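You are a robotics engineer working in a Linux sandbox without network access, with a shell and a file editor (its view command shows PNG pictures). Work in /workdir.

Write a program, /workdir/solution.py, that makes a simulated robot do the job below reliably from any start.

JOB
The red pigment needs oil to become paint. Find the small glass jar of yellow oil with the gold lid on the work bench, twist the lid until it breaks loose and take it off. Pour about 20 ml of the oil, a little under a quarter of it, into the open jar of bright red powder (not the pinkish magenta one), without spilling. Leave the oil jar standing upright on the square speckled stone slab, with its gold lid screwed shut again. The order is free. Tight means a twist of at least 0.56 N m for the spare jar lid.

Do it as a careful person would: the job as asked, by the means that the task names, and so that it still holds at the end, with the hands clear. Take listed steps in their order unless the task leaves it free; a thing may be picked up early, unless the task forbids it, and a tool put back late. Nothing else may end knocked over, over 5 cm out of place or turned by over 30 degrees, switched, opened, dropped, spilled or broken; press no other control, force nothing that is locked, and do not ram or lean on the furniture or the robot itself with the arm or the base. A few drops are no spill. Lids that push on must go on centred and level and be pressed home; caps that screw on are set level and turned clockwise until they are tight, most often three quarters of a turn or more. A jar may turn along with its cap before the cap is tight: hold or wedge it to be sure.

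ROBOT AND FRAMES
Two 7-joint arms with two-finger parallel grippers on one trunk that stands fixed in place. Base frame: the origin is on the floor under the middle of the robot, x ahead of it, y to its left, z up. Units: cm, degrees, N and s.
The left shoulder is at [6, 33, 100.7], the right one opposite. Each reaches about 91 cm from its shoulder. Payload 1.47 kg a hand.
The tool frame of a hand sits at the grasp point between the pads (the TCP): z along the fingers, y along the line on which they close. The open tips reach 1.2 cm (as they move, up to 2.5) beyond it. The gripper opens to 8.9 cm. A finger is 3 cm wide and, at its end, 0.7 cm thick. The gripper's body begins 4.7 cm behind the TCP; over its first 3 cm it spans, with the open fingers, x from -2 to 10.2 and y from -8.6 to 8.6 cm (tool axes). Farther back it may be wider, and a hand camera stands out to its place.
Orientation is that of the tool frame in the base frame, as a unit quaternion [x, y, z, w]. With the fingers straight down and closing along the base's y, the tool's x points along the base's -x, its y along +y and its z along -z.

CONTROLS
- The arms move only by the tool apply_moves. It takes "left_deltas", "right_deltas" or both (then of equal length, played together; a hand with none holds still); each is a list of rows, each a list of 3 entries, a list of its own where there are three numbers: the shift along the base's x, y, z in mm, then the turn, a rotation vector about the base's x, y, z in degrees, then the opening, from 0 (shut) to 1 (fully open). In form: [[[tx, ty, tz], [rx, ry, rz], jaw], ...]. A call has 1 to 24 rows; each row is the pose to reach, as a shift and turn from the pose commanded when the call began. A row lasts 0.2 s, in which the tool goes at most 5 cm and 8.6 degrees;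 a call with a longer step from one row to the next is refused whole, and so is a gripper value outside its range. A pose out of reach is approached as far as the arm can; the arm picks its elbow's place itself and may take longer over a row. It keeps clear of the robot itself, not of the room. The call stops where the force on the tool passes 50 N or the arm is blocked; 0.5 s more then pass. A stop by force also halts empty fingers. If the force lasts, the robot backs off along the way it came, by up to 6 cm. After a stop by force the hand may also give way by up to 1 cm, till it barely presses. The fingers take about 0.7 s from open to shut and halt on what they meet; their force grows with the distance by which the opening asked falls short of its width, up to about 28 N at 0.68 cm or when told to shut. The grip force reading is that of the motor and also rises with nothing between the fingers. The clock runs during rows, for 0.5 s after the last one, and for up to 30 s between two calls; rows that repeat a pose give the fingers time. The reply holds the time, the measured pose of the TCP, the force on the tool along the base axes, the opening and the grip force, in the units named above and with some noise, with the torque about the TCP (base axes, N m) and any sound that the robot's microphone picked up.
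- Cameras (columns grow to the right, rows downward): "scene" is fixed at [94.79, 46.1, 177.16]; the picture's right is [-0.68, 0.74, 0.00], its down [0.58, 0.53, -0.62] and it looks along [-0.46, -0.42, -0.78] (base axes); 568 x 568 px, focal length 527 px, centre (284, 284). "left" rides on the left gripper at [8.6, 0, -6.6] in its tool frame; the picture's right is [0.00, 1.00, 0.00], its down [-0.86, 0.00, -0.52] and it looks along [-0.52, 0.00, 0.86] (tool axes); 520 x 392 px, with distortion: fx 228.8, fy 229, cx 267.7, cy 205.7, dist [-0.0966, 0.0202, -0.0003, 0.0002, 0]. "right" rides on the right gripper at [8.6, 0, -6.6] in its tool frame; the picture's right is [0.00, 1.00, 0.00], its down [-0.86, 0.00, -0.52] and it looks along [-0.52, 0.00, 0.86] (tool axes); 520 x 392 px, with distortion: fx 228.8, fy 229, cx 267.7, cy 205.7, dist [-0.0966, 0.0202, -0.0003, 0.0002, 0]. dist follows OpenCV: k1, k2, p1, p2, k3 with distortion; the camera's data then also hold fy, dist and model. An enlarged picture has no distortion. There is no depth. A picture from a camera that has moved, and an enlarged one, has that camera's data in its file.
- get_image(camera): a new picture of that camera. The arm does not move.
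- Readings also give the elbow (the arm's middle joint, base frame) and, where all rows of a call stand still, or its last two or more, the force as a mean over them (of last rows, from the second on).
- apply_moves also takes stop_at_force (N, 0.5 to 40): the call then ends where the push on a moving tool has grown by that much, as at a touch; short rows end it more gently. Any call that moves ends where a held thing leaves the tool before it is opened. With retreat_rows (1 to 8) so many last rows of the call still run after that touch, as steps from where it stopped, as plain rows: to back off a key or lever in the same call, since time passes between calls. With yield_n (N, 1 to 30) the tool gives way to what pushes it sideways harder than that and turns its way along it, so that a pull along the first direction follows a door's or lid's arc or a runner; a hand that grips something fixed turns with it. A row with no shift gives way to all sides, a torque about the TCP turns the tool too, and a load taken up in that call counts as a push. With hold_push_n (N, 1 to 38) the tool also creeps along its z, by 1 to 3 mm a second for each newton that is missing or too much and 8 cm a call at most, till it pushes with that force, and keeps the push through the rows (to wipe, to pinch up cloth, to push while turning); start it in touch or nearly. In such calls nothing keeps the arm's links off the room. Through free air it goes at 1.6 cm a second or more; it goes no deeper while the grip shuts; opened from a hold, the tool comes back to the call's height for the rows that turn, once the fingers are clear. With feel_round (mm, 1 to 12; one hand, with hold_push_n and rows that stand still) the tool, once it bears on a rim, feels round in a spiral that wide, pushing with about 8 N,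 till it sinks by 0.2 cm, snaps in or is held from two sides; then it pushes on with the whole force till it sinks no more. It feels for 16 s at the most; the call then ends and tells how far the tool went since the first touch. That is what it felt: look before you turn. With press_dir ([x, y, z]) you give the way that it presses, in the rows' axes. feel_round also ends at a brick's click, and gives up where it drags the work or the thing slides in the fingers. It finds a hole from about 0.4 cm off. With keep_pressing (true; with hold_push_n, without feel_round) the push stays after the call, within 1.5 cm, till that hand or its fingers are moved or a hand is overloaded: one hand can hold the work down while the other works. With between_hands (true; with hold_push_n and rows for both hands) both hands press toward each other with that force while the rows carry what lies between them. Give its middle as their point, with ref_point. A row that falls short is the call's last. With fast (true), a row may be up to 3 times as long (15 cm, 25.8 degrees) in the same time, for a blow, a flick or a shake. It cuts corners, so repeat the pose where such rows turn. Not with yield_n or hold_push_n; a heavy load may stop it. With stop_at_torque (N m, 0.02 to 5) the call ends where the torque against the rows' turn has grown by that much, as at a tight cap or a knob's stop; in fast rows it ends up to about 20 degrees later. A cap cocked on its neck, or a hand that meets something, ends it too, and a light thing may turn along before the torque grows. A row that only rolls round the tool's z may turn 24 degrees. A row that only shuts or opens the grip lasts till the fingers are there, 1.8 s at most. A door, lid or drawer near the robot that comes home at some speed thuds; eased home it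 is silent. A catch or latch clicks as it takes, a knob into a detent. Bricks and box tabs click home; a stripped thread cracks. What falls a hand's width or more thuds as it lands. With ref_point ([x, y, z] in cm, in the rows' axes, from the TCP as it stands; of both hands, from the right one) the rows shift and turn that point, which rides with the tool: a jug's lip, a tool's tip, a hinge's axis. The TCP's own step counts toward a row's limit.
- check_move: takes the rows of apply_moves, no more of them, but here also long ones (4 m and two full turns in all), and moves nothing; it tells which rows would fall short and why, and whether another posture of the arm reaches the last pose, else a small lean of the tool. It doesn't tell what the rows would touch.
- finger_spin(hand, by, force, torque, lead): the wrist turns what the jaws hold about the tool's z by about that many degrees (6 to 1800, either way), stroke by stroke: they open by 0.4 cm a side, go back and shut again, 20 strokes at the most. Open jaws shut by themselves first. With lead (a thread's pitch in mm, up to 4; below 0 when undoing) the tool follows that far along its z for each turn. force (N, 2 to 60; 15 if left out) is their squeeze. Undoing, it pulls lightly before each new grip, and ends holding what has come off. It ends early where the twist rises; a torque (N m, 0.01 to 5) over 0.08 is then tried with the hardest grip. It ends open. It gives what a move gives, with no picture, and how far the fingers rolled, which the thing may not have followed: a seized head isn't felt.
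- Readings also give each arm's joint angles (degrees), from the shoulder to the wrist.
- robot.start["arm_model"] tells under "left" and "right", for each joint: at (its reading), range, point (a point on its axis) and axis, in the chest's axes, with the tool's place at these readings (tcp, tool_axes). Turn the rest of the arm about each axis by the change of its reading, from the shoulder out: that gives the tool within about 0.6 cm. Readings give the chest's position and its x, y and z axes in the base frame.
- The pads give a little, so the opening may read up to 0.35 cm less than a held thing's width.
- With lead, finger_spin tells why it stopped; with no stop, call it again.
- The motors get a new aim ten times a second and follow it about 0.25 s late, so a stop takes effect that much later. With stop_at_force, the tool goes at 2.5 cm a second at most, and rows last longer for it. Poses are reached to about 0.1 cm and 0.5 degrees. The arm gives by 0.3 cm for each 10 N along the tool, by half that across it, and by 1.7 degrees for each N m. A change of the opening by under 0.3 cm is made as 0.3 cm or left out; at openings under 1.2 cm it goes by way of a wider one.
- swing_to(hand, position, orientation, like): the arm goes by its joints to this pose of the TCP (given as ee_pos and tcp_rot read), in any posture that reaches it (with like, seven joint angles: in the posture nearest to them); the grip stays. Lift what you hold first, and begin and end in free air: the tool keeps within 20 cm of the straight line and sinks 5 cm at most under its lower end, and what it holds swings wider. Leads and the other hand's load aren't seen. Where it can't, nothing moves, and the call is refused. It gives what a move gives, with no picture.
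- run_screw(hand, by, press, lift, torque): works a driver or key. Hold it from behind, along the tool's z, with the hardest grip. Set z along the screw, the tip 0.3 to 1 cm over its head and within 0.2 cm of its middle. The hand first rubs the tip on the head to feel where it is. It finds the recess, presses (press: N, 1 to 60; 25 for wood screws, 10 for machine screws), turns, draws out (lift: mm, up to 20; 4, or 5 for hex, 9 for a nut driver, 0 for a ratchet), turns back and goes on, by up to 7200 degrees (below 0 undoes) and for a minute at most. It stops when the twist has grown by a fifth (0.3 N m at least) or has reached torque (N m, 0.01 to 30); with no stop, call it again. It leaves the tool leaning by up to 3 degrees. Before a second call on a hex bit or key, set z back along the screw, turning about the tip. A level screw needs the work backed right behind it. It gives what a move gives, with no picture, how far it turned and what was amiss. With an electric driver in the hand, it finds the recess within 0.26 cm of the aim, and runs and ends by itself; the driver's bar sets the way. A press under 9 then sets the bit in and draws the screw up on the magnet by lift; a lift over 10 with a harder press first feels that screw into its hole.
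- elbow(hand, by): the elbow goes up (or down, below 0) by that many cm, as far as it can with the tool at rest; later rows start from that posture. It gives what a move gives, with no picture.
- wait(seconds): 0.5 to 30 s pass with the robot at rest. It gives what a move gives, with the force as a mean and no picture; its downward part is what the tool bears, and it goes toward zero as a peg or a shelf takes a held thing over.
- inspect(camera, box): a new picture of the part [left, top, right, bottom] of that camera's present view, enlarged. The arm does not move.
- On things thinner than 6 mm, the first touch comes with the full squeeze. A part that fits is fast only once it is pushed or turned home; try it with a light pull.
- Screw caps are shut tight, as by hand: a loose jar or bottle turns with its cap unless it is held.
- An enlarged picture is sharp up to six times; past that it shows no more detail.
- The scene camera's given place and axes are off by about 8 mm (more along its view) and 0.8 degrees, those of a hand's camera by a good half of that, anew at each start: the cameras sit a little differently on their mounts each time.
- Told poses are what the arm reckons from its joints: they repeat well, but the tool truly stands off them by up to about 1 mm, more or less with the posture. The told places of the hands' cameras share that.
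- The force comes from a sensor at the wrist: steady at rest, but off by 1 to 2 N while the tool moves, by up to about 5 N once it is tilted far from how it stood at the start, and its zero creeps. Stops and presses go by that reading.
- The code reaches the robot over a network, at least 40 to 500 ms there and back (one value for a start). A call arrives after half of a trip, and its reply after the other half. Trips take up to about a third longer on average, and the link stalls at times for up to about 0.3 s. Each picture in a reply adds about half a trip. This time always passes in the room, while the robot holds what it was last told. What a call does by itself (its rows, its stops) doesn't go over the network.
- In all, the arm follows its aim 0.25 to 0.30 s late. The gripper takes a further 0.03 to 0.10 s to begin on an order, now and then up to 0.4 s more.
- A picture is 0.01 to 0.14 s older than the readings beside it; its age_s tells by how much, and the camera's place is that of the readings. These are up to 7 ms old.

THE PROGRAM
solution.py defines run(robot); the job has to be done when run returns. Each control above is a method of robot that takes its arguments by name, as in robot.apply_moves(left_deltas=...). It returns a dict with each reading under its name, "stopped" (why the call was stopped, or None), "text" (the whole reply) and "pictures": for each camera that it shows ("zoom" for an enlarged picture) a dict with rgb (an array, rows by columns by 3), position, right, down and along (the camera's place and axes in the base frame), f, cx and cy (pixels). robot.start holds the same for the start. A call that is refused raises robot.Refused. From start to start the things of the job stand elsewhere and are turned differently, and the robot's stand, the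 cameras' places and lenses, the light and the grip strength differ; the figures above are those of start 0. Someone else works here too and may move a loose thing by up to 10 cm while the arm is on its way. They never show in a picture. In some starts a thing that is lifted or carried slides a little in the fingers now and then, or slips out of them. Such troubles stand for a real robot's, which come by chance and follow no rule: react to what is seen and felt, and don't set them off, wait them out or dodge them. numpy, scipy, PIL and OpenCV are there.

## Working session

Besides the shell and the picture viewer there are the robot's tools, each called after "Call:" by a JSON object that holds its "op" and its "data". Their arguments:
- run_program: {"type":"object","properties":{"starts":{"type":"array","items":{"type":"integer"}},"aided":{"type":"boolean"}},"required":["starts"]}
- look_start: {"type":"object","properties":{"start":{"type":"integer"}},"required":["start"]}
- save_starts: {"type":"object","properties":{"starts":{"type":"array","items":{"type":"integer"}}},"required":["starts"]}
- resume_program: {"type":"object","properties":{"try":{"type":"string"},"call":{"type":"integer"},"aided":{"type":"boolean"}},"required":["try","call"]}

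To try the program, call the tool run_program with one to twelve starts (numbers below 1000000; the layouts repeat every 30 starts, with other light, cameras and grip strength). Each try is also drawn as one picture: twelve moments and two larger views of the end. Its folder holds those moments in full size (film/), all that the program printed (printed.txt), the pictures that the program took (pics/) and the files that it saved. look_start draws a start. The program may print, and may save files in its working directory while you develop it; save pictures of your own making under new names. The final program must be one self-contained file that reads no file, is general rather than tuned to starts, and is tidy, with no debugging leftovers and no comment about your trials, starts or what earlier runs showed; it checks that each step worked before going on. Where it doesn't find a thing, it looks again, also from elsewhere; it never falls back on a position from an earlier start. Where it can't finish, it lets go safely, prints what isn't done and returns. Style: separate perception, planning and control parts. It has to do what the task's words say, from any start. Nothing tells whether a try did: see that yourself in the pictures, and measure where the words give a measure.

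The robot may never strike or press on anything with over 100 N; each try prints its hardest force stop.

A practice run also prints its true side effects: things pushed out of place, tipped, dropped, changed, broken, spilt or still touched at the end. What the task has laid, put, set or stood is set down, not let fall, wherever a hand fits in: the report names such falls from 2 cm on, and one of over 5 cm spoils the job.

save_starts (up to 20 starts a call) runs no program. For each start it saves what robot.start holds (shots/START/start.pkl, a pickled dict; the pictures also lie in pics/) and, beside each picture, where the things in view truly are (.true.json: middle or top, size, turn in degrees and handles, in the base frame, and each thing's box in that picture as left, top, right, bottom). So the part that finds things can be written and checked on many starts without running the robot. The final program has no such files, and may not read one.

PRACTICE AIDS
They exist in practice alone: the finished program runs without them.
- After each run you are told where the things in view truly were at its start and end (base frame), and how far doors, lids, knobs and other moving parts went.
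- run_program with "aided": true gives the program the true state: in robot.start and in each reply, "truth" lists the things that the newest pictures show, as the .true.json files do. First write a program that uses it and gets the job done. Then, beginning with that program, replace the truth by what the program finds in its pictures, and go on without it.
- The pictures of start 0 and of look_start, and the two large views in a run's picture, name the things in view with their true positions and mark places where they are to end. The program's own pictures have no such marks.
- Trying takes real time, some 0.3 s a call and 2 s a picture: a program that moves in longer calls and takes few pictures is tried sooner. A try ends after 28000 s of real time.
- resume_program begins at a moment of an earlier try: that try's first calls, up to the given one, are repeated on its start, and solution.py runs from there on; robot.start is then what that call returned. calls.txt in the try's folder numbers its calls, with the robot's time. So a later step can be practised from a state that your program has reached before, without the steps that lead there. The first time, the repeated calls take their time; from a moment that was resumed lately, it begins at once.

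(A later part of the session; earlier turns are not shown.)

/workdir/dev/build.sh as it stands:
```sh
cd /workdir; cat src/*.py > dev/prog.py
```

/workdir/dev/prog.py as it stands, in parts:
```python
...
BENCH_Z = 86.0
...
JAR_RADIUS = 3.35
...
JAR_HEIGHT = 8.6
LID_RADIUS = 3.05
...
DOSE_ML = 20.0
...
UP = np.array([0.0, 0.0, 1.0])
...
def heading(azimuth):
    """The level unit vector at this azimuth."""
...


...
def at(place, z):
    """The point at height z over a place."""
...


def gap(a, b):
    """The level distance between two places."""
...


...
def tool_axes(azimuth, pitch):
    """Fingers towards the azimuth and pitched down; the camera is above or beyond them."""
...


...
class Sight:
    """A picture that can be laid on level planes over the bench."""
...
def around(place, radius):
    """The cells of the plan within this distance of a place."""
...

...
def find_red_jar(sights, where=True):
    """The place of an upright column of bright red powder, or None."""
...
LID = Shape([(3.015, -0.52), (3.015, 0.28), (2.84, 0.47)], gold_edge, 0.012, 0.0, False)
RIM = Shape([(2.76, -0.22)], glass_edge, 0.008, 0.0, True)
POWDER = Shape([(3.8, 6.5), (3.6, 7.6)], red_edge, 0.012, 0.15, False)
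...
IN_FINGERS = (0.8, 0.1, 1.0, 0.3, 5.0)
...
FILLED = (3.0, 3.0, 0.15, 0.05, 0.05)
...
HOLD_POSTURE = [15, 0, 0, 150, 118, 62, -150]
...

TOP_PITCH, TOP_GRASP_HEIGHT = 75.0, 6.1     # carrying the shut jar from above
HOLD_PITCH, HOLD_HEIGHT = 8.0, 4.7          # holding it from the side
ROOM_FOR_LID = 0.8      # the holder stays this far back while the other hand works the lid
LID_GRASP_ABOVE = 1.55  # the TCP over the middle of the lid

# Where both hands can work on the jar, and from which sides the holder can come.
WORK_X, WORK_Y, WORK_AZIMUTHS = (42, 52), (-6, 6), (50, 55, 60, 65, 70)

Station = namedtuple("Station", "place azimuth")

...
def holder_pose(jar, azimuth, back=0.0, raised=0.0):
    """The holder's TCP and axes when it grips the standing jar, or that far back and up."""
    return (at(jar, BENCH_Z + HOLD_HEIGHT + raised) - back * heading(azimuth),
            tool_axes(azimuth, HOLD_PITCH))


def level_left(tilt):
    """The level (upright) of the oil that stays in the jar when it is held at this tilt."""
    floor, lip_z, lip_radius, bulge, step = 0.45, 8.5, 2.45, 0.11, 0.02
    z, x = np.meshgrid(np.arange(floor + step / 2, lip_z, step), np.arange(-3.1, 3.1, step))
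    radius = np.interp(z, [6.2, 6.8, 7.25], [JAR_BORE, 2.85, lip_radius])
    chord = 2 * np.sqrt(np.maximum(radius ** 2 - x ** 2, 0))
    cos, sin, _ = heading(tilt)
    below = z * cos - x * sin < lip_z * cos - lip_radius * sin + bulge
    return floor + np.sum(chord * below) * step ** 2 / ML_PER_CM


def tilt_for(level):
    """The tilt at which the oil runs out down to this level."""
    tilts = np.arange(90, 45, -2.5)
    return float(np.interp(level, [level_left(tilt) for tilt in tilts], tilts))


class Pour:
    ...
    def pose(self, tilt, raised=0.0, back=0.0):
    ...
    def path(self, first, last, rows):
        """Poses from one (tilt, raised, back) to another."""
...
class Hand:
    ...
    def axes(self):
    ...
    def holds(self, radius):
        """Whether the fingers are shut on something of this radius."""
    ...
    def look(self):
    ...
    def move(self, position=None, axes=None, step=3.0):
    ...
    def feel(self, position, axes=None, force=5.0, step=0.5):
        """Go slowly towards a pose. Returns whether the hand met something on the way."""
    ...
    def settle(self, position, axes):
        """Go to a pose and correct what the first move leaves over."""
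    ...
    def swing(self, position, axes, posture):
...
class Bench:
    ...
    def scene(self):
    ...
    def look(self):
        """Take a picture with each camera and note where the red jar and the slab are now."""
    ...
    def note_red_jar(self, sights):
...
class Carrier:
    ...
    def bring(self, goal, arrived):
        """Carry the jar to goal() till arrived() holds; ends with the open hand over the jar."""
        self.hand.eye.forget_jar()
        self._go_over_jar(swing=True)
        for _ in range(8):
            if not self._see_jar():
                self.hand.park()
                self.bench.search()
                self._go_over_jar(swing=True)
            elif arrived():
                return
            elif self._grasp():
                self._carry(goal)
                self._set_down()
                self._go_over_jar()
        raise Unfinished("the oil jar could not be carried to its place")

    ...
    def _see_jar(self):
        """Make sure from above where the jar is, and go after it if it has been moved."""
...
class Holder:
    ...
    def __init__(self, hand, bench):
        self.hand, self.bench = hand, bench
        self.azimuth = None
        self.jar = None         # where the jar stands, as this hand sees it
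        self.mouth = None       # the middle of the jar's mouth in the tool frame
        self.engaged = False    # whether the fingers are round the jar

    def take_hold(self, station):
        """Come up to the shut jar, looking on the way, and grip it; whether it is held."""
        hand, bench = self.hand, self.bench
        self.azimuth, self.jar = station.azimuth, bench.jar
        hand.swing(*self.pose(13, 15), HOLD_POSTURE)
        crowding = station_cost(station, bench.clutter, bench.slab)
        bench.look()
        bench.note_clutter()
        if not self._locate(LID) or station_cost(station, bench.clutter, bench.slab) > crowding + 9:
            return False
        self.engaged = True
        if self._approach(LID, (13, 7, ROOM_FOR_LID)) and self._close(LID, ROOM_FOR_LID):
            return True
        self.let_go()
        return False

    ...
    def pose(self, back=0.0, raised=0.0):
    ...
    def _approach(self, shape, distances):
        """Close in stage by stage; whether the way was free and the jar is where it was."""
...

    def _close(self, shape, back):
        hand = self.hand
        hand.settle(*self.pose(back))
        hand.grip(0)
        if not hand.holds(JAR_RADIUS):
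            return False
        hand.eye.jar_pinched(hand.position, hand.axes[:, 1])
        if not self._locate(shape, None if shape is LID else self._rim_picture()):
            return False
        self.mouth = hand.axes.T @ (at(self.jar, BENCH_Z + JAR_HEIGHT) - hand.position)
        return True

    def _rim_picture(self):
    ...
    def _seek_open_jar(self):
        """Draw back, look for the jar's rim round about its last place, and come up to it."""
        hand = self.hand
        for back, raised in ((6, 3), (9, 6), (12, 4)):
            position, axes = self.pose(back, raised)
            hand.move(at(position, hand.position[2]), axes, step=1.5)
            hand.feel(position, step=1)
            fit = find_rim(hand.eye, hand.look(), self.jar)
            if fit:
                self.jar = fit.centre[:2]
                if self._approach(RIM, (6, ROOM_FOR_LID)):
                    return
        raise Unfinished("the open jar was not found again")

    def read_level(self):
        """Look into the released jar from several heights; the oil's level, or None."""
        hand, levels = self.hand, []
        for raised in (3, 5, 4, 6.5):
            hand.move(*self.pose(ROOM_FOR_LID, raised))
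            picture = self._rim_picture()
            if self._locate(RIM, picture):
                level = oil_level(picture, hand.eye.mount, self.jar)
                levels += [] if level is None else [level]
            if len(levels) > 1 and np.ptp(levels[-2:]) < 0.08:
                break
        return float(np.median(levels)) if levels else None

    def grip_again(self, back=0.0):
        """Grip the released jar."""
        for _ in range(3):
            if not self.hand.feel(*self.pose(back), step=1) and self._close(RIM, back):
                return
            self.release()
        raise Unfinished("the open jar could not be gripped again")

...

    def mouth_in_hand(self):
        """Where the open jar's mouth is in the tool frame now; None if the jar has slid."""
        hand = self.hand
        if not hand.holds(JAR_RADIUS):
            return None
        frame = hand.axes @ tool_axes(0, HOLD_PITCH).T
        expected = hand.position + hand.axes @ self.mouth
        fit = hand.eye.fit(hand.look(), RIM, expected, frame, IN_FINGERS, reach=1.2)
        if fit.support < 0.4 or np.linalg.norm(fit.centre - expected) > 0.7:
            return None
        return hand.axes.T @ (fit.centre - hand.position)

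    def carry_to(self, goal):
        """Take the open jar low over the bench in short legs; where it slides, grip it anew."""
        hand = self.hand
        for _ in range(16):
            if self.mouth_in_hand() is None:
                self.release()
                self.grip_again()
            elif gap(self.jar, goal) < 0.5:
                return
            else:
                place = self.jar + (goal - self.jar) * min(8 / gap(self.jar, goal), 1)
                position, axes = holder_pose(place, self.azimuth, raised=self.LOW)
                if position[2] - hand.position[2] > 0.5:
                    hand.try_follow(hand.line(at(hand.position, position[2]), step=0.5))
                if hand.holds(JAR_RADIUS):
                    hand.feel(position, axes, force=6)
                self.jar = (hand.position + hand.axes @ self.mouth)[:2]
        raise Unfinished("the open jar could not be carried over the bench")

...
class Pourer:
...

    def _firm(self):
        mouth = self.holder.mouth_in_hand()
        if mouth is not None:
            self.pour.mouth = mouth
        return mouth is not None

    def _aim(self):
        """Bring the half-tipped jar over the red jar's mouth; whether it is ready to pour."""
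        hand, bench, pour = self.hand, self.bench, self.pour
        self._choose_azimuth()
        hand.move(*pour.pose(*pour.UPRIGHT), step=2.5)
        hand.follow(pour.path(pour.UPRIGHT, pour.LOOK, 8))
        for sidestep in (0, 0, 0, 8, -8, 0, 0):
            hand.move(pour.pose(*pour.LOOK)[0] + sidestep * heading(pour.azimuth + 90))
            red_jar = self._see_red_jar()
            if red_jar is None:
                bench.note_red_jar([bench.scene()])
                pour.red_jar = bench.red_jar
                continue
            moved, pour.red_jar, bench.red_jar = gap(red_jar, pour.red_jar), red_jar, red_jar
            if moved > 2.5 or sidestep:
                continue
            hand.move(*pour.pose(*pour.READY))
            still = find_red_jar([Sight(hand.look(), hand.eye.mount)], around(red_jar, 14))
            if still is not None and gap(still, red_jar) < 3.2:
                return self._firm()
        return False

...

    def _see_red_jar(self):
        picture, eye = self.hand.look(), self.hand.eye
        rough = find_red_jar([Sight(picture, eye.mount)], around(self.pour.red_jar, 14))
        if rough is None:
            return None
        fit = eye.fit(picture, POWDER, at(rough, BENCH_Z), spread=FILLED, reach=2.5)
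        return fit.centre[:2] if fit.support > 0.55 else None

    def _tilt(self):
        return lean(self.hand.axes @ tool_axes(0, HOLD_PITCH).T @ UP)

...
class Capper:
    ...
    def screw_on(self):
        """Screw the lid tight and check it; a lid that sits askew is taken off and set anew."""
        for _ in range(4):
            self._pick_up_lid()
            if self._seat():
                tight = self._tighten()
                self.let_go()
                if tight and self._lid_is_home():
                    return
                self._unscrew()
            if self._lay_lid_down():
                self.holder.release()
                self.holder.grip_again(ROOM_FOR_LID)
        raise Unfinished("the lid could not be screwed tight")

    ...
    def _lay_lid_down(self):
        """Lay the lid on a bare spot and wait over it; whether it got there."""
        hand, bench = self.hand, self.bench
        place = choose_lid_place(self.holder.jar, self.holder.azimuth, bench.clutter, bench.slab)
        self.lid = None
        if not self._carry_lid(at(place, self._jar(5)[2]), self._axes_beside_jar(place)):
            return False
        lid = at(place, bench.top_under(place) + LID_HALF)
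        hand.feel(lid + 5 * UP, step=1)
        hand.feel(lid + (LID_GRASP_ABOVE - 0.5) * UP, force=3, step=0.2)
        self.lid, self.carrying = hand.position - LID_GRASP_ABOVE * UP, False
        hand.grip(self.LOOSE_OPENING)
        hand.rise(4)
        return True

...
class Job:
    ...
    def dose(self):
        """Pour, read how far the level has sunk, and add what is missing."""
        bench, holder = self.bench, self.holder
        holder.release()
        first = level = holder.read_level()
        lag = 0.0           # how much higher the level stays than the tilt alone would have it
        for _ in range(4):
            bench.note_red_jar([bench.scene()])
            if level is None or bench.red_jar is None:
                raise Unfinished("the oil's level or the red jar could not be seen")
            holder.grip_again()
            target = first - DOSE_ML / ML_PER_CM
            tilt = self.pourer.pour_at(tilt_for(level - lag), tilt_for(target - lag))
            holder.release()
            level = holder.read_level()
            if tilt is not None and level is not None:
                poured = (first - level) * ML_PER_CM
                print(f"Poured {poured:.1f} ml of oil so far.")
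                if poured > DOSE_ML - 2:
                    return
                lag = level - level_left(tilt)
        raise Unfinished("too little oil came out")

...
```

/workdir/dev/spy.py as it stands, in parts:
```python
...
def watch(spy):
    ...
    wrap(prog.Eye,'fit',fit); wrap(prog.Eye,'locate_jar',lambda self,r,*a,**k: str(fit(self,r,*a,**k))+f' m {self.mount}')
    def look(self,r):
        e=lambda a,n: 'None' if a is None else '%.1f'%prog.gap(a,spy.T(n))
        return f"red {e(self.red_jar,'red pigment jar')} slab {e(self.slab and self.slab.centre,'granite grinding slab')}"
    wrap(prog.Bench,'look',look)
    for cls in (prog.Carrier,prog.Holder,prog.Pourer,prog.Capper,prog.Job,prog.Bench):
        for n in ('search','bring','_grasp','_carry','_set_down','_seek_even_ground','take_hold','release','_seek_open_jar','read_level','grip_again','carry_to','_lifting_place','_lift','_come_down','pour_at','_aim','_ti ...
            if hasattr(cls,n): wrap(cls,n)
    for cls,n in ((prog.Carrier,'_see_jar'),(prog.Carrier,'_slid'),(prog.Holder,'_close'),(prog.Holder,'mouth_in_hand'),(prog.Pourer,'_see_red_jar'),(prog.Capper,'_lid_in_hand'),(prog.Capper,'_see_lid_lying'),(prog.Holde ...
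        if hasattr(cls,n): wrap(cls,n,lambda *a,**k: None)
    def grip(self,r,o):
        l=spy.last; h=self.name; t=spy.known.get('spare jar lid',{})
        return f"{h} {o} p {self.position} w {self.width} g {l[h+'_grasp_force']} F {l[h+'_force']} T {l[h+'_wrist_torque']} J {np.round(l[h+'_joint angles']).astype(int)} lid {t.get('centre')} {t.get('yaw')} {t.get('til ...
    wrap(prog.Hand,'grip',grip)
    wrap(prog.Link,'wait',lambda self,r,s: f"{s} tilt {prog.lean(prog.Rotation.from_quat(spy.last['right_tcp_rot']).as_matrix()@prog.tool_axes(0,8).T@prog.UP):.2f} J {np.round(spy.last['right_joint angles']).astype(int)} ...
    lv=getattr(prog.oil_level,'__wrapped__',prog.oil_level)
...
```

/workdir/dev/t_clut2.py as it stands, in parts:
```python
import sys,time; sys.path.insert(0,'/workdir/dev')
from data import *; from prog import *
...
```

View /workdir/pics/m2.png

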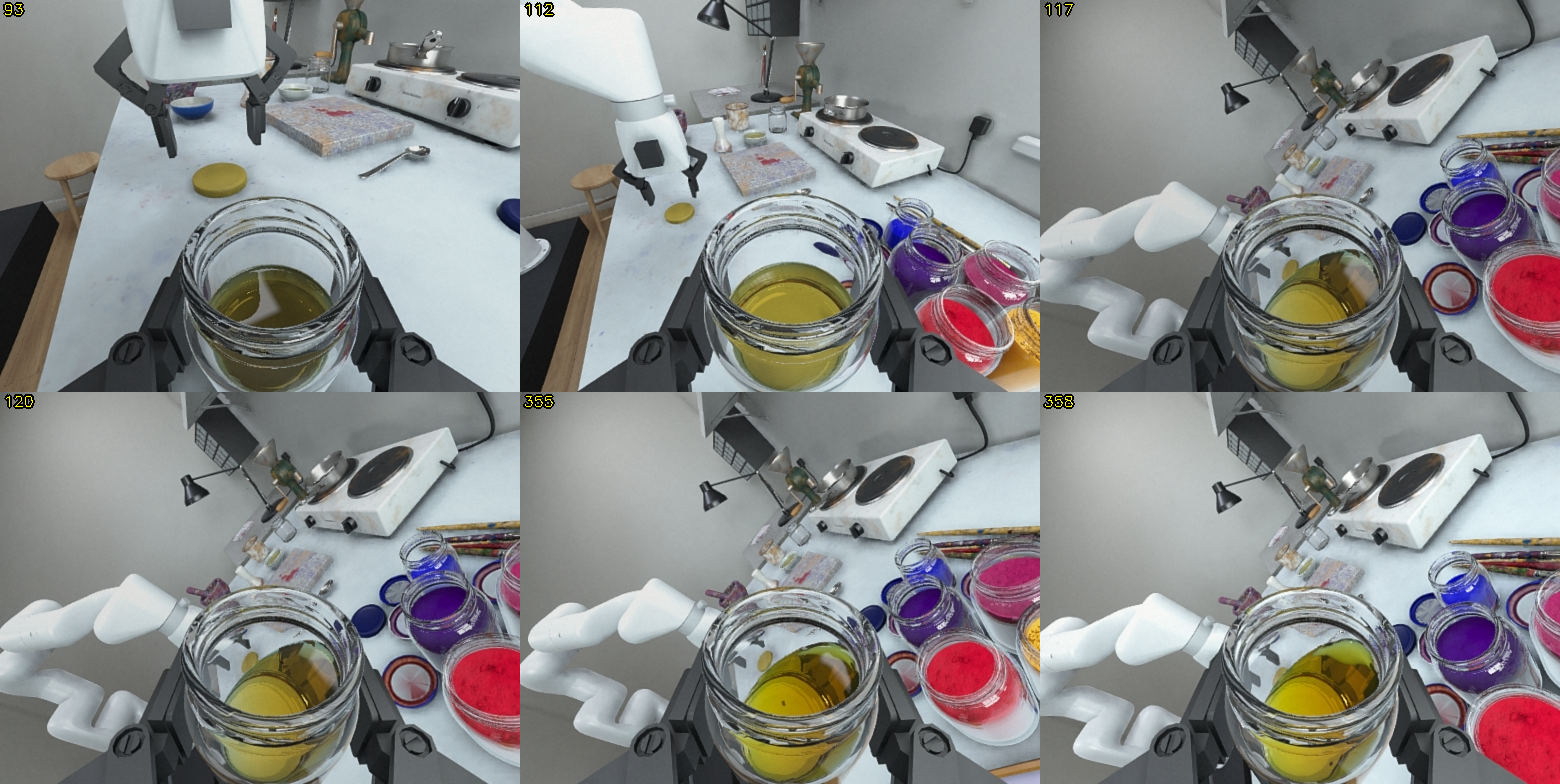

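```bash
cd /workdir && for s in 12 16; do echo == $s; grep -E "in read_level|^  level|in _close|in release|grip right 0" runs/019_start$s/log.txt | cut -c1-170; done; sed -n '/_unscrew/,/read_level/p' runs/019_start17/log.txt | cut -c1-200 | head -40
```

```text
== 12
  [16] grip right 0 p [ 52.56 -14.43  92.08] w 6.56 g 28.3 F [-0.3, -0.3, 0.1] T [0.06, -0.05, 0.02] J [ 23   0  -1 130   0  35  -1] lid [52.6, -14.4, 94.3] -157.0 0 jar 
  [44] grip right 0 p [45.72 -0.72 90.68] w 6.56 g 27.7 F [-1.0, 0.3, 0.2] T [0.03, 0.0, -0.03] J [  17    7    6  148  133   63 -163] lid [46.1, 0.0, 94.3] -139.0 0 jar 
  [45] locate_jar lid in _close at [46.1  -0.01 94.25] err [-0.   -0.01 -0.05] lean 0.0 sup 0.87 m [ 0.25 -0.71  0.46  0.09  0.03  0.21]
  [74] locate_jar rim in release at [46.07  0.01 94.6 ] err [-0.03  0.01  0.  ] lean 0.0 sup 0.87 m [ 0.25 -0.71  0.46  0.08  0.03  0.21]
  [77] locate_jar rim in read_level at [46.06 -0.02 94.6 ] err [-0.04 -0.02 -0.  ] lean 0.0 sup 0.93 m [ 0.25 -0.72  0.47  0.09 -0.    0.23]
  level 3.560000000000043
  [80] locate_jar rim in read_level at [46.04 -0.03 94.6 ] err [-0.06 -0.03 -0.  ] lean 0.0 sup 0.95 m [ 0.26 -0.72  0.47  0.1   0.01  0.22]
  level 3.560000000000043
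  [86] grip right 0 p [45.99 -0.02 90.71] w 6.51 g 27.8 F [-0.5, -0.5, -0.1] T [0.01, -0.01, -0.02] J [  17    8    7  147  134   64 -162] lid [56.9, 14.4, 86.5] -42.0 0 
  [88] locate_jar rim in _close at [46.02  0.03 94.6 ] err [ 0.02  0.03 -0.  ] lean 0.0 sup 0.92 m [ 0.25 -0.71  0.45  0.1  -0.    0.23]
  [126] locate_jar rim in release at [46.11  0.06 94.61] err [0.01 0.06 0.01] lean 0.0 sup 0.91 m [ 0.25 -0.71  0.46  0.08 -0.01  0.24]
  [129] locate_jar rim in read_level at [46.09  0.02 94.58] err [-0.01  0.02 -0.02] lean 0.0 sup 0.87 m [ 0.25 -0.72  0.47  0.09 -0.02  0.27]
  level 2.950000000000056
  [132] locate_jar rim in read_level at [46.1  0.  94.6] err [-0.  0.  0.] lean 0.0 sup 0.91 m [ 0.25 -0.73  0.47  0.09 -0.02  0.27]
  level 2.9700000000000557
  [136] grip right 0 p [46.08  0.   90.69] w 6.51 g 28.1 F [-0.9, -0.2, -0.5] T [0.07, -0.05, -0.1] J [  18    8    7  147  133   63 -163] lid [56.9, 14.4, 86.5] -42.0 0 
  [138] locate_jar rim in _close at [46.1   0.04 94.6 ] err [0.   0.04 0.  ] lean 0.0 sup 0.81 m [ 0.24 -0.72  0.46  0.09 -0.03  0.29]
  [176] locate_jar rim in release at [46.13  0.17 94.61] err [-0.07  0.07  0.01] lean 0.0 sup 0.98 m [ 0.24 -0.72  0.46  0.07 -0.04  0.3 ]
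  [179] locate_jar rim in read_level at [46.14  0.14 94.59] err [-0.06  0.04 -0.01] lean 0.0 sup 0.93 m [ 0.24 -0.73  0.46  0.08 -0.04  0.3 ]
  level 2.7500000000000604
  [182] locate_jar rim in read_level at [46.13  0.13 94.61] err [-0.07  0.03  0.01] lean 0.0 sup 0.96 m [ 0.24 -0.72  0.47  0.07 -0.03  0.29]
  level 2.7800000000000598
  [186] grip right 0 p [45.85 -0.58 90.75] w 6.51 g 28.0 F [-1.0, -0.3, -0.6] T [0.09, -0.07, -0.09] J [  18    7    6  148  134   63 -162] lid [56.9, 14.4, 86.5] -42.0 0
  [188] locate_jar rim in _close at [46.16  0.14 94.6 ] err [-0.03  0.04 -0.  ] lean 0.0 sup 0.96 m [ 0.26 -0.72  0.46  0.03 -0.02  0.3 ]
== 16
  [16] grip right 0 p [40.97 -6.89 92.07] w 6.65 g 28.0 F [-0.3, 0.3, 0.1] T [-0.04, -0.06, 0.0] J [ 35 -12   1 143   0  34  -1] lid [41.1, -7.0, 94.3] 57.0 0 jar [41.1 -
  [44] grip right 0 p [45.72 -0.71 90.68] w 6.51 g 28.0 F [0.2, -0.4, -0.7] T [0.11, -0.03, 0.05] J [  18    7    6  148  133   64 -163] lid [46.0, -0.1, 94.3] 64.0 0 jar
  [45] locate_jar lid in _close at [46.03 -0.03 94.25] err [ 0.03  0.07 -0.05] lean 0.0 sup 0.85 m [-0.07  0.12 -0.76 -0.16  0.45 -0.16]
  [75] locate_jar rim in release at [46.09  0.06 94.61] err [0.09 0.26 0.01] lean 0.0 sup 0.96 m [-0.08  0.12 -0.75 -0.19  0.47 -0.17]
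  [78] locate_jar rim in read_level at [46.08  0.02 94.59] err [ 0.08  0.22 -0.01] lean 0.0 sup 0.91 m [-0.08  0.11 -0.75 -0.24  0.46 -0.14]
  level 3.560000000000043
  [81] locate_jar rim in read_level at [46.07 -0.01 94.58] err [ 0.07  0.19 -0.02] lean 0.0 sup 0.89 m [-0.08  0.08 -0.75 -0.29  0.45 -0.11]
  level 3.560000000000043
  [87] grip right 0 p [46.08 -0.03 90.8 ] w 6.51 g 27.8 F [1.5, -1.1, 1.8] T [0.0, -0.21, 0.02] J [  18    8    6  147  134   62 -162] lid [44.5, 18.1, 86.5] -157.0 0 jar
  [89] locate_jar rim in _close at [46.1   0.03 94.6 ] err [0.   0.13 0.  ] lean 0.0 sup 0.87 m [-0.07  0.09 -0.76 -0.35  0.45 -0.1 ]
  [93] locate_jar rim in release at [46.09  0.06 94.61] err [-0.01  0.16  0.01] lean 0.0 sup 0.98 m [-0.07  0.09 -0.76 -0.38  0.45 -0.1 ]
  [96] grip right 0 p [46.07  0.08 90.68] w 6.51 g 27.8 F [-0.2, -0.2, -0.9] T [0.11, -0.09, 0.01] J [  18    8    6  147  134   63 -162] lid [44.5, 18.1, 86.5] -157.0 0 
  [98] locate_jar rim in _close at [46.06  0.04 94.6 ] err [-0.04  0.14 -0.  ] lean 0.0 sup 0.88 m [-0.08  0.08 -0.75 -0.42  0.46 -0.11]
  [105] locate_jar rim in release at [47.49 -5.05 94.61] err [-0.01  0.15  0.01] lean 0.0 sup 1.00 m [-0.08  0.08 -0.75 -0.45  0.46 -0.11]
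  [110] grip right 0 p [47.45 -5.02 90.67] w 6.6 g 28.5 F [0.0, -0.4, -0.8] T [0.12, 0.01, -0.01] J [  13    7    2  148  125   67 -160] lid [44.5, 18.1, 86.5] -157.0 0 j
  [112] locate_jar rim in _close at [47.46 -5.   94.58] err [ 0.07  0.2  -0.02] lean 0.0 sup 0.94 m [-0.08  0.07 -0.77 -0.48  0.45 -0.1 ]
  [157] locate_jar rim in release at [46.14  0.02 94.62] err [0.04 0.22 0.02] lean 0.0 sup 0.96 m [-0.08  0.07 -0.76 -0.51  0.46 -0.11]
  [160] locate_jar rim in read_level at [46.14 -0.01 94.58] err [ 0.04  0.19 -0.02] lean 0.0 sup 0.89 m [-0.09  0.06 -0.76 -0.53  0.45 -0.09]
  level 2.950000000000056
  [163] locate_jar rim in read_level at [46.13 -0.02 94.6 ] err [ 0.04  0.18 -0.  ] lean 0.0 sup 0.89 m [-0.08  0.05 -0.76 -0.55  0.45 -0.06]
  level 2.9800000000000555
  [168] grip right 0 p [46.13  0.01 90.66] w 6.55 g 28.0 F [-0.3, 0.3, -0.6] T [0.06, -0.02, -0.06] J [  16    8    8  147  133   63 -162] lid [44.5, 18.1, 86.5] -157.0 0
  [170] locate_jar rim in _close at [46.14  0.03 94.59] err [ 0.04  0.13 -0.01] lean 0.0 sup 0.87 m [-0.09  0.05 -0.78 -0.59  0.45 -0.06]
  [180] locate_jar rim in release at [ 49.93 -15.41  94.61] err [0.03 0.19 0.01] lean 0.0 sup 0.91 m [-0.09  0.06 -0.78 -0.61  0.46 -0.06]
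  [183] grip right 0 p [ 49.93 -15.44  90.71] w 6.6 g 28.7 F [-0.2, 0.0, -0.8] T [0.09, -0.04, -0.04] J [   2    9   -6  146  106   74 -156] lid [44.5, 18.1, 86.5] -157.0
  [185] locate_jar rim in _close at [ 49.96 -15.42  94.59] err [ 0.06  0.18 -0.01] lean 0.0 sup 0.91 m [-0.1   0.05 -0.79 -0.64  0.47 -0.08]
  [192] locate_jar rim in release at [ 51.86 -23.13  94.6 ] err [0.06 0.17 0.  ] lean 0.0 sup 0.96 m [-0.1   0.05 -0.78 -0.65  0.48 -0.08]
  [196] grip right 0 p [ 51.84 -23.13  90.65] w 6.6 g 28.0 F [-0.6, -0.2, -0.7] T [0.11, -0.07, -0.03] J [  -6   14  -12  140   95   82 -153] lid [44.5, 18.1, 86.5] -157.
  [198] locate_jar rim in _close at [ 51.86 -23.1   94.58] err [ 0.06  0.2  -0.02] lean 0.0 sup 0.92 m [-0.1   0.04 -0.8  -0.66  0.48 -0.08]
  [205] locate_jar rim in release at [ 52.   -23.95  94.63] err [0.   0.15 0.03] lean 0.0 sup 1.00 m [-0.11  0.05 -0.79 -0.68  0.48 -0.08]
  [209] grip right 0 p [ 52.   -23.93  90.72] w 6.6 g 27.7 F [-0.4, 0.1, -0.6] T [0.08, -0.03, -0.06] J [  -6   14  -12  139   94   82 -153] lid [44.5, 18.1, 86.5] -157.0
  [211] locate_jar rim in _close at [ 51.98 -23.92  94.6 ] err [ 0.08  0.18 -0.  ] lean 0.0 sup 0.89 m [-0.1   0.05 -0.8  -0.68  0.5  -0.08]
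  [241] locate_jar rim in release at [ 51.92 -23.89  94.62] err [0.02 0.21 0.02] lean 0.0 sup 0.96 m [-0.1   0.05 -0.8  -0.7   0.5  -0.08]
  [244] grip right 0 p [ 51.9  -23.91  90.78] w 6.55 g 27.8 F [-0.6, 0.0, 2.1] T [0.09, 0.04, -0.04] J [  -7   14  -12  139   94   82 -152] lid [44.5, 18.1, 86.5] -157.0 
  [246] locate_jar rim in _close at [ 51.91 -23.88  94.58] err [ 0.01  0.12 -0.02] lean 0.0 sup 0.89 m [-0.09  0.05 -0.8  -0.69  0.5  -0.06]
  [253] locate_jar rim in release at [ 50.1  -16.07  94.63] err [-0.    0.13  0.03] lean 0.0 sup 0.89 m [-0.09  0.05 -0.8  -0.72  0.51 -0.06]
  [257] grip right 0 p [ 50.16 -16.11  90.7 ] w 6.51 g 28.0 F [-0.4, 0.4, -0.6] T [0.08, -0.03, -0.06] J [   0   10   -6  145  104   76 -155] lid [44.5, 18.1, 86.5] -157.
  [259] locate_jar rim in _close at [ 50.15 -16.07  94.58] err [ 0.05  0.13 -0.02] lean 0.0 sup 0.92 m [-0.08  0.05 -0.81 -0.72  0.51 -0.06]
  [268] locate_jar rim in release at [46.34 -0.39 94.63] err [-0.06  0.11  0.03] lean 0.0 sup 0.94 m [-0.08  0.05 -0.8  -0.75  0.53 -0.07]
  [271] locate_jar rim in read_level at [46.33 -0.4  94.59] err [-0.07  0.1  -0.01] lean 0.0 sup 0.91 m [-0.08  0.04 -0.8  -0.78  0.53 -0.04]
  level 2.8000000000000593
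  [274] locate_jar rim in read_level at [46.32 -0.44 94.59] err [-0.08  0.06 -0.01] lean 0.0 sup 0.88 m [-0.09  0.03 -0.79 -0.76  0.54 -0.03]
  level 2.8000000000000593
  [279] grip right 0 p [45.97 -1.23 90.71] w 6.55 g 28.0 F [0.2, 0.4, -0.8] T [0.1, -0.04, -0.04] J [  14    7    8  148  132   63 -163] lid [44.5, 18.1, 86.5] -157.0 0 j
  [281] locate_jar rim in _close at [46.38 -0.41 94.6 ] err [-0.02  0.1   0.  ] lean 0.0 sup 0.94 m [-0.1   0.04 -0.81 -0.79  0.53 -0.02]
[57 t=79.2] Capper._unscrew
  [58] grip left 0.84 p [46.1   0.02 99.31] w 7.48 g 0.2 F [-0.3, 0.1, -0.3] T [-0.01, -0.04, 0.01] J [ 28   9  12 102  -2  69  61] lid [46.1, 0.1, 94.3] 51.0 0 jar [46.1  0.1 90.3] 51.0
  [64] grip left 0 p [46.08  0.08 95.8 ] w 6.13 g 28.2 F [-0.1, -0.2, 0.3] T [0.03, -0.02, 0.02] J [ 33  10   7 106  -1  64  61] lid [46.1, 0.1, 94.3] 51.0 0 jar [46.1  0.1 90.3] 51.0
  [65] fit lid in _lid_in_hand at [46.06  0.03 94.22] err [-0.04 -0.07 -0.08] lean 0.5 sup 0.96
[65 t=89.0] Capper._turn 65.0
  [67] grip left 0.84 p [45.99  0.02 96.06] w 7.48 g 0.0 F [-0.3, -0.3, 0.0] T [0.05, -0.04, 0.01] J [ 37  10   2 106   0  64 125] lid [46.1, 0.1, 94.5] 111.0 0 jar [46.1  0.1 90.3] 51.0
  [72] grip left 0 p [46.09  0.04 96.03] w 6.21 g 27.6 F [0.2, 0.0, 0.0] T [0.02, -0.01, 0.02] J [ 32  10   8 106  -2  64  60] lid [46.1, 0.1, 94.5] 111.0 0 jar [46.1  0.1 90.3] 51.0
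[72 t=101.9] Capper._turn 65.0
[74 t=108.5] Capper._lay_lid_down
    STOP 77 apply_moves stopped in row 4 (left hand): the held thing left the tool; the commanded pose is now the measured one
    STOP 79 apply_moves stopped in row 13 (left hand): the force on the tool changed by as much as was asked; the commanded pose now lies on the row's lin
  [80] grip left 0.84 p [48.24 17.86 89.43] w 7.53 g 0.1 F [-0.3, -0.4, 0.0] T [0.07, -0.05, 0.01] J [ 25   1  -5 128   0  51 103] lid [48.2, 18.4, 86.5] -163.0 0 jar [46.1  0.1 90.3] 51.0
  [81] _lay_lid_down -> True
[81 t=125.2] Holder.release
  [82] grip right 1 p [45.73 -0.75 90.68] w 8.88 g 0.0 F [0.2, 0.2, -0.3] T [0.04, -0.01, 0.0] J [  17    7    6  148  134   64 -163] lid [48.2, 18.4, 86.5] -163.0 0 jar [46.1  0.1 90.3] 51.0
  [83] locate_jar rim in release at [46.14  0.13 94.6 ] err [ 0.05  0.03 -0.  ] lean 0.0 sup 0.83 m [ 0.02  0.25  0.15 -0.09  0.49 -0.2 ]
[83 t=126.8] Holder.read_level
```

```bash
cd /workdir && cat > dev/ed.py <<'E'
def sub(p,a,b,n=1):
    s=open(p).read(); assert s.count(a)==n,(p,a,s.count(a)); open(p,'w').write(s.replace(a,b))
def between(p,a,b,new):
    s=open(p).read(); i=s.index(a); j=s.index(b,i); open(p,'w').write(s[:i]+new+s[j:])
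A,B,C,P,H,F=['/workdir/src/'+n+'.py' for n in ('a_head','b_see','c_fit','d_plan','e_hand','f_job')]
E
python3 - <<'E'
import sys; sys.path.insert(0,'/workdir/dev')
from ed import *
between(P,"TOP_PITCH, TOP_GRASP_HEIGHT","\n# Where both",'''TOP_PITCH, TOP_GRASP_HEIGHT = 75.0, 6.1                 # carrying the shut jar from above
HOLD_PITCH, HOLD_HEIGHT, HOLD_SHORT = 8.0, 4.7, 0.8     # holding it from the side
LID_GRASP_ABOVE = 1.55                                  # the TCP over the middle of the lid
''')
sub(P,"raised) - back * heading(azimuth),","raised) - (HOLD_SHORT + back) * heading(azimuth),")
sub(P,"0.45, 8.5, 2.45, 0.11, 0.02","0.45, 8.5, 2.45, 0.12, 0.02")
sub(F,"hand.swing(*self.pose(13, 15), HOLD_POSTURE)","hand.swing(*self.pose(12, 15), HOLD_POSTURE)")
sub(F,"self._approach(LID, (13, 7, ROOM_FOR_LID)) and self._close(LID, ROOM_FOR_LID)","self._approach(LID, (12, 6, 0)) and self._close(LID)")
sub(F,"def _close(self, shape, back):","def _close(self, shape):")
sub(F,"hand.settle(*self.pose(back))","hand.settle(*self.pose())")
sub(F,"self._approach(RIM, (6, ROOM_FOR_LID))","self._approach(RIM, (5, 0))")
sub(F,"hand.move(*self.pose(ROOM_FOR_LID, raised))","hand.move(*self.pose(raised=raised))")
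sub(F,"def grip_again(self, back=0.0):","def grip_again(self):")
sub(F,"if not self.hand.feel(*self.pose(back), step=1) and self._close(RIM, back):","if not self.hand.feel(*self.pose(), step=1) and self._close(RIM):")
sub(F,"grip_again(ROOM_FOR_LID)","grip_again()",2)
sub(F,'''        self.engaged = False    # whether the fingers are round the jar
''','''        self.engaged = False    # whether the fingers are round the jar
        self._mouth_as_gripped = None
''')
sub(F,'''        self.mouth = hand.axes.T @ (at(self.jar, BENCH_Z + JAR_HEIGHT) - hand.position)
''','''        self.mouth = hand.axes.T @ (at(self.jar, BENCH_Z + JAR_HEIGHT) - hand.position)
        self._mouth_as_gripped = self.mouth
''')
between(F,"    def mouth_in_hand(self):","    def carry_to",'''    def firm(self, slack):
        """See where the open jar's mouth is in the hand; whether it has slid by less than this."""
        hand = self.hand
        if not hand.holds(JAR_RADIUS):
            return False
        frame = hand.axes @ tool_axes(0, HOLD_PITCH).T
        expected = hand.position + hand.axes @ self.mouth
        fit = hand.eye.fit(hand.look(), RIM, expected, frame, IN_FINGERS, reach=1.2)
        if fit.support < 0.35:
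            return False
        self.mouth = hand.axes.T @ (fit.centre - hand.position)
        return np.linalg.norm(self.mouth - self._mouth_as_gripped) < slack

''')
sub(F,"if self.mouth_in_hand() is None:","if not self.firm(0.8):")
between(F,"    def _firm(self):","    def _aim",'''    def _firm(self):
        firm = self.holder.firm(1.6)
        self.pour.mouth = self.holder.mouth
        return firm

''')
between(F,"        for sidestep in (0, 0, 0, 8, -8, 0, 0):","            hand.move(*pour.pose(*pour.READY))",'''        for sidestep in (0, 0, 0, 0, 8, -8, 0, 0):
            hand.move(pour.pose(*pour.LOOK)[0] + sidestep * heading(pour.azimuth + 90))
            red_jar, exact = self._see_red_jar()
            if red_jar is None:
                bench.note_red_jar([bench.scene()])
                pour.red_jar = bench.red_jar
                continue
            moved, pour.red_jar, bench.red_jar = gap(red_jar, pour.red_jar), red_jar, red_jar
            if moved > 2.5 or sidestep or not exact:
                continue
''')
between(F,"    def _see_red_jar(self):","    def _tilt",'''    def _see_red_jar(self):
        """The red jar's place or None, and whether the powder's whole outline was made out."""
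        picture, eye = self.hand.look(), self.hand.eye
        rough = find_red_jar([Sight(picture, eye.mount)], around(self.pour.red_jar, 14))
        if rough is None:
            return None, False
        fit = eye.fit(picture, POWDER, at(rough, BENCH_Z), spread=FILLED, reach=2.5)
        return (fit.centre[:2], True) if fit.support > 0.55 else (rough, False)

''')
sub(F,"if poured > DOSE_ML - 2:","if poured > DOSE_ML - 2.5:")
sub(F,"lag = level - level_left(tilt)\n","lag = level - level_left(tilt) - AFTER_RUN\n")
sub(P,"def tilt_for(level):",'''def tilt_for(level):''')
sub(P,"Station = namedtuple(","AFTER_RUN = 0.07    # the thick oil sinks this much further when tipped again to the same tilt\n\nStation = namedtuple(")
sub(F,"        for _ in range(8):\n            if not self._see_jar():","        for _ in range(12):\n            if not self._see_jar():")
sub(F,'''        hand.feel(lid + (LID_GRASP_ABOVE - 0.5) * UP, force=3, step=0.2)
        self.lid, self.carrying = hand.position - LID_GRASP_ABOVE * UP, False
''','''        if hand.holds(LID_RADIUS):
            hand.feel(lid + (LID_GRASP_ABOVE - 0.5) * UP, force=3, step=0.2)
        self.lid, self.carrying = lid, False
''')
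sub('/workdir/dev/spy.py',"(prog.Holder,'mouth_in_hand')","(prog.Holder,'firm')")
E
sh dev/build.sh; grep -n ROOM_FOR dev/prog.py; python3 -c "import sys; sys.path.insert(0,'dev'); import spy"
```

```text
(no output)
```

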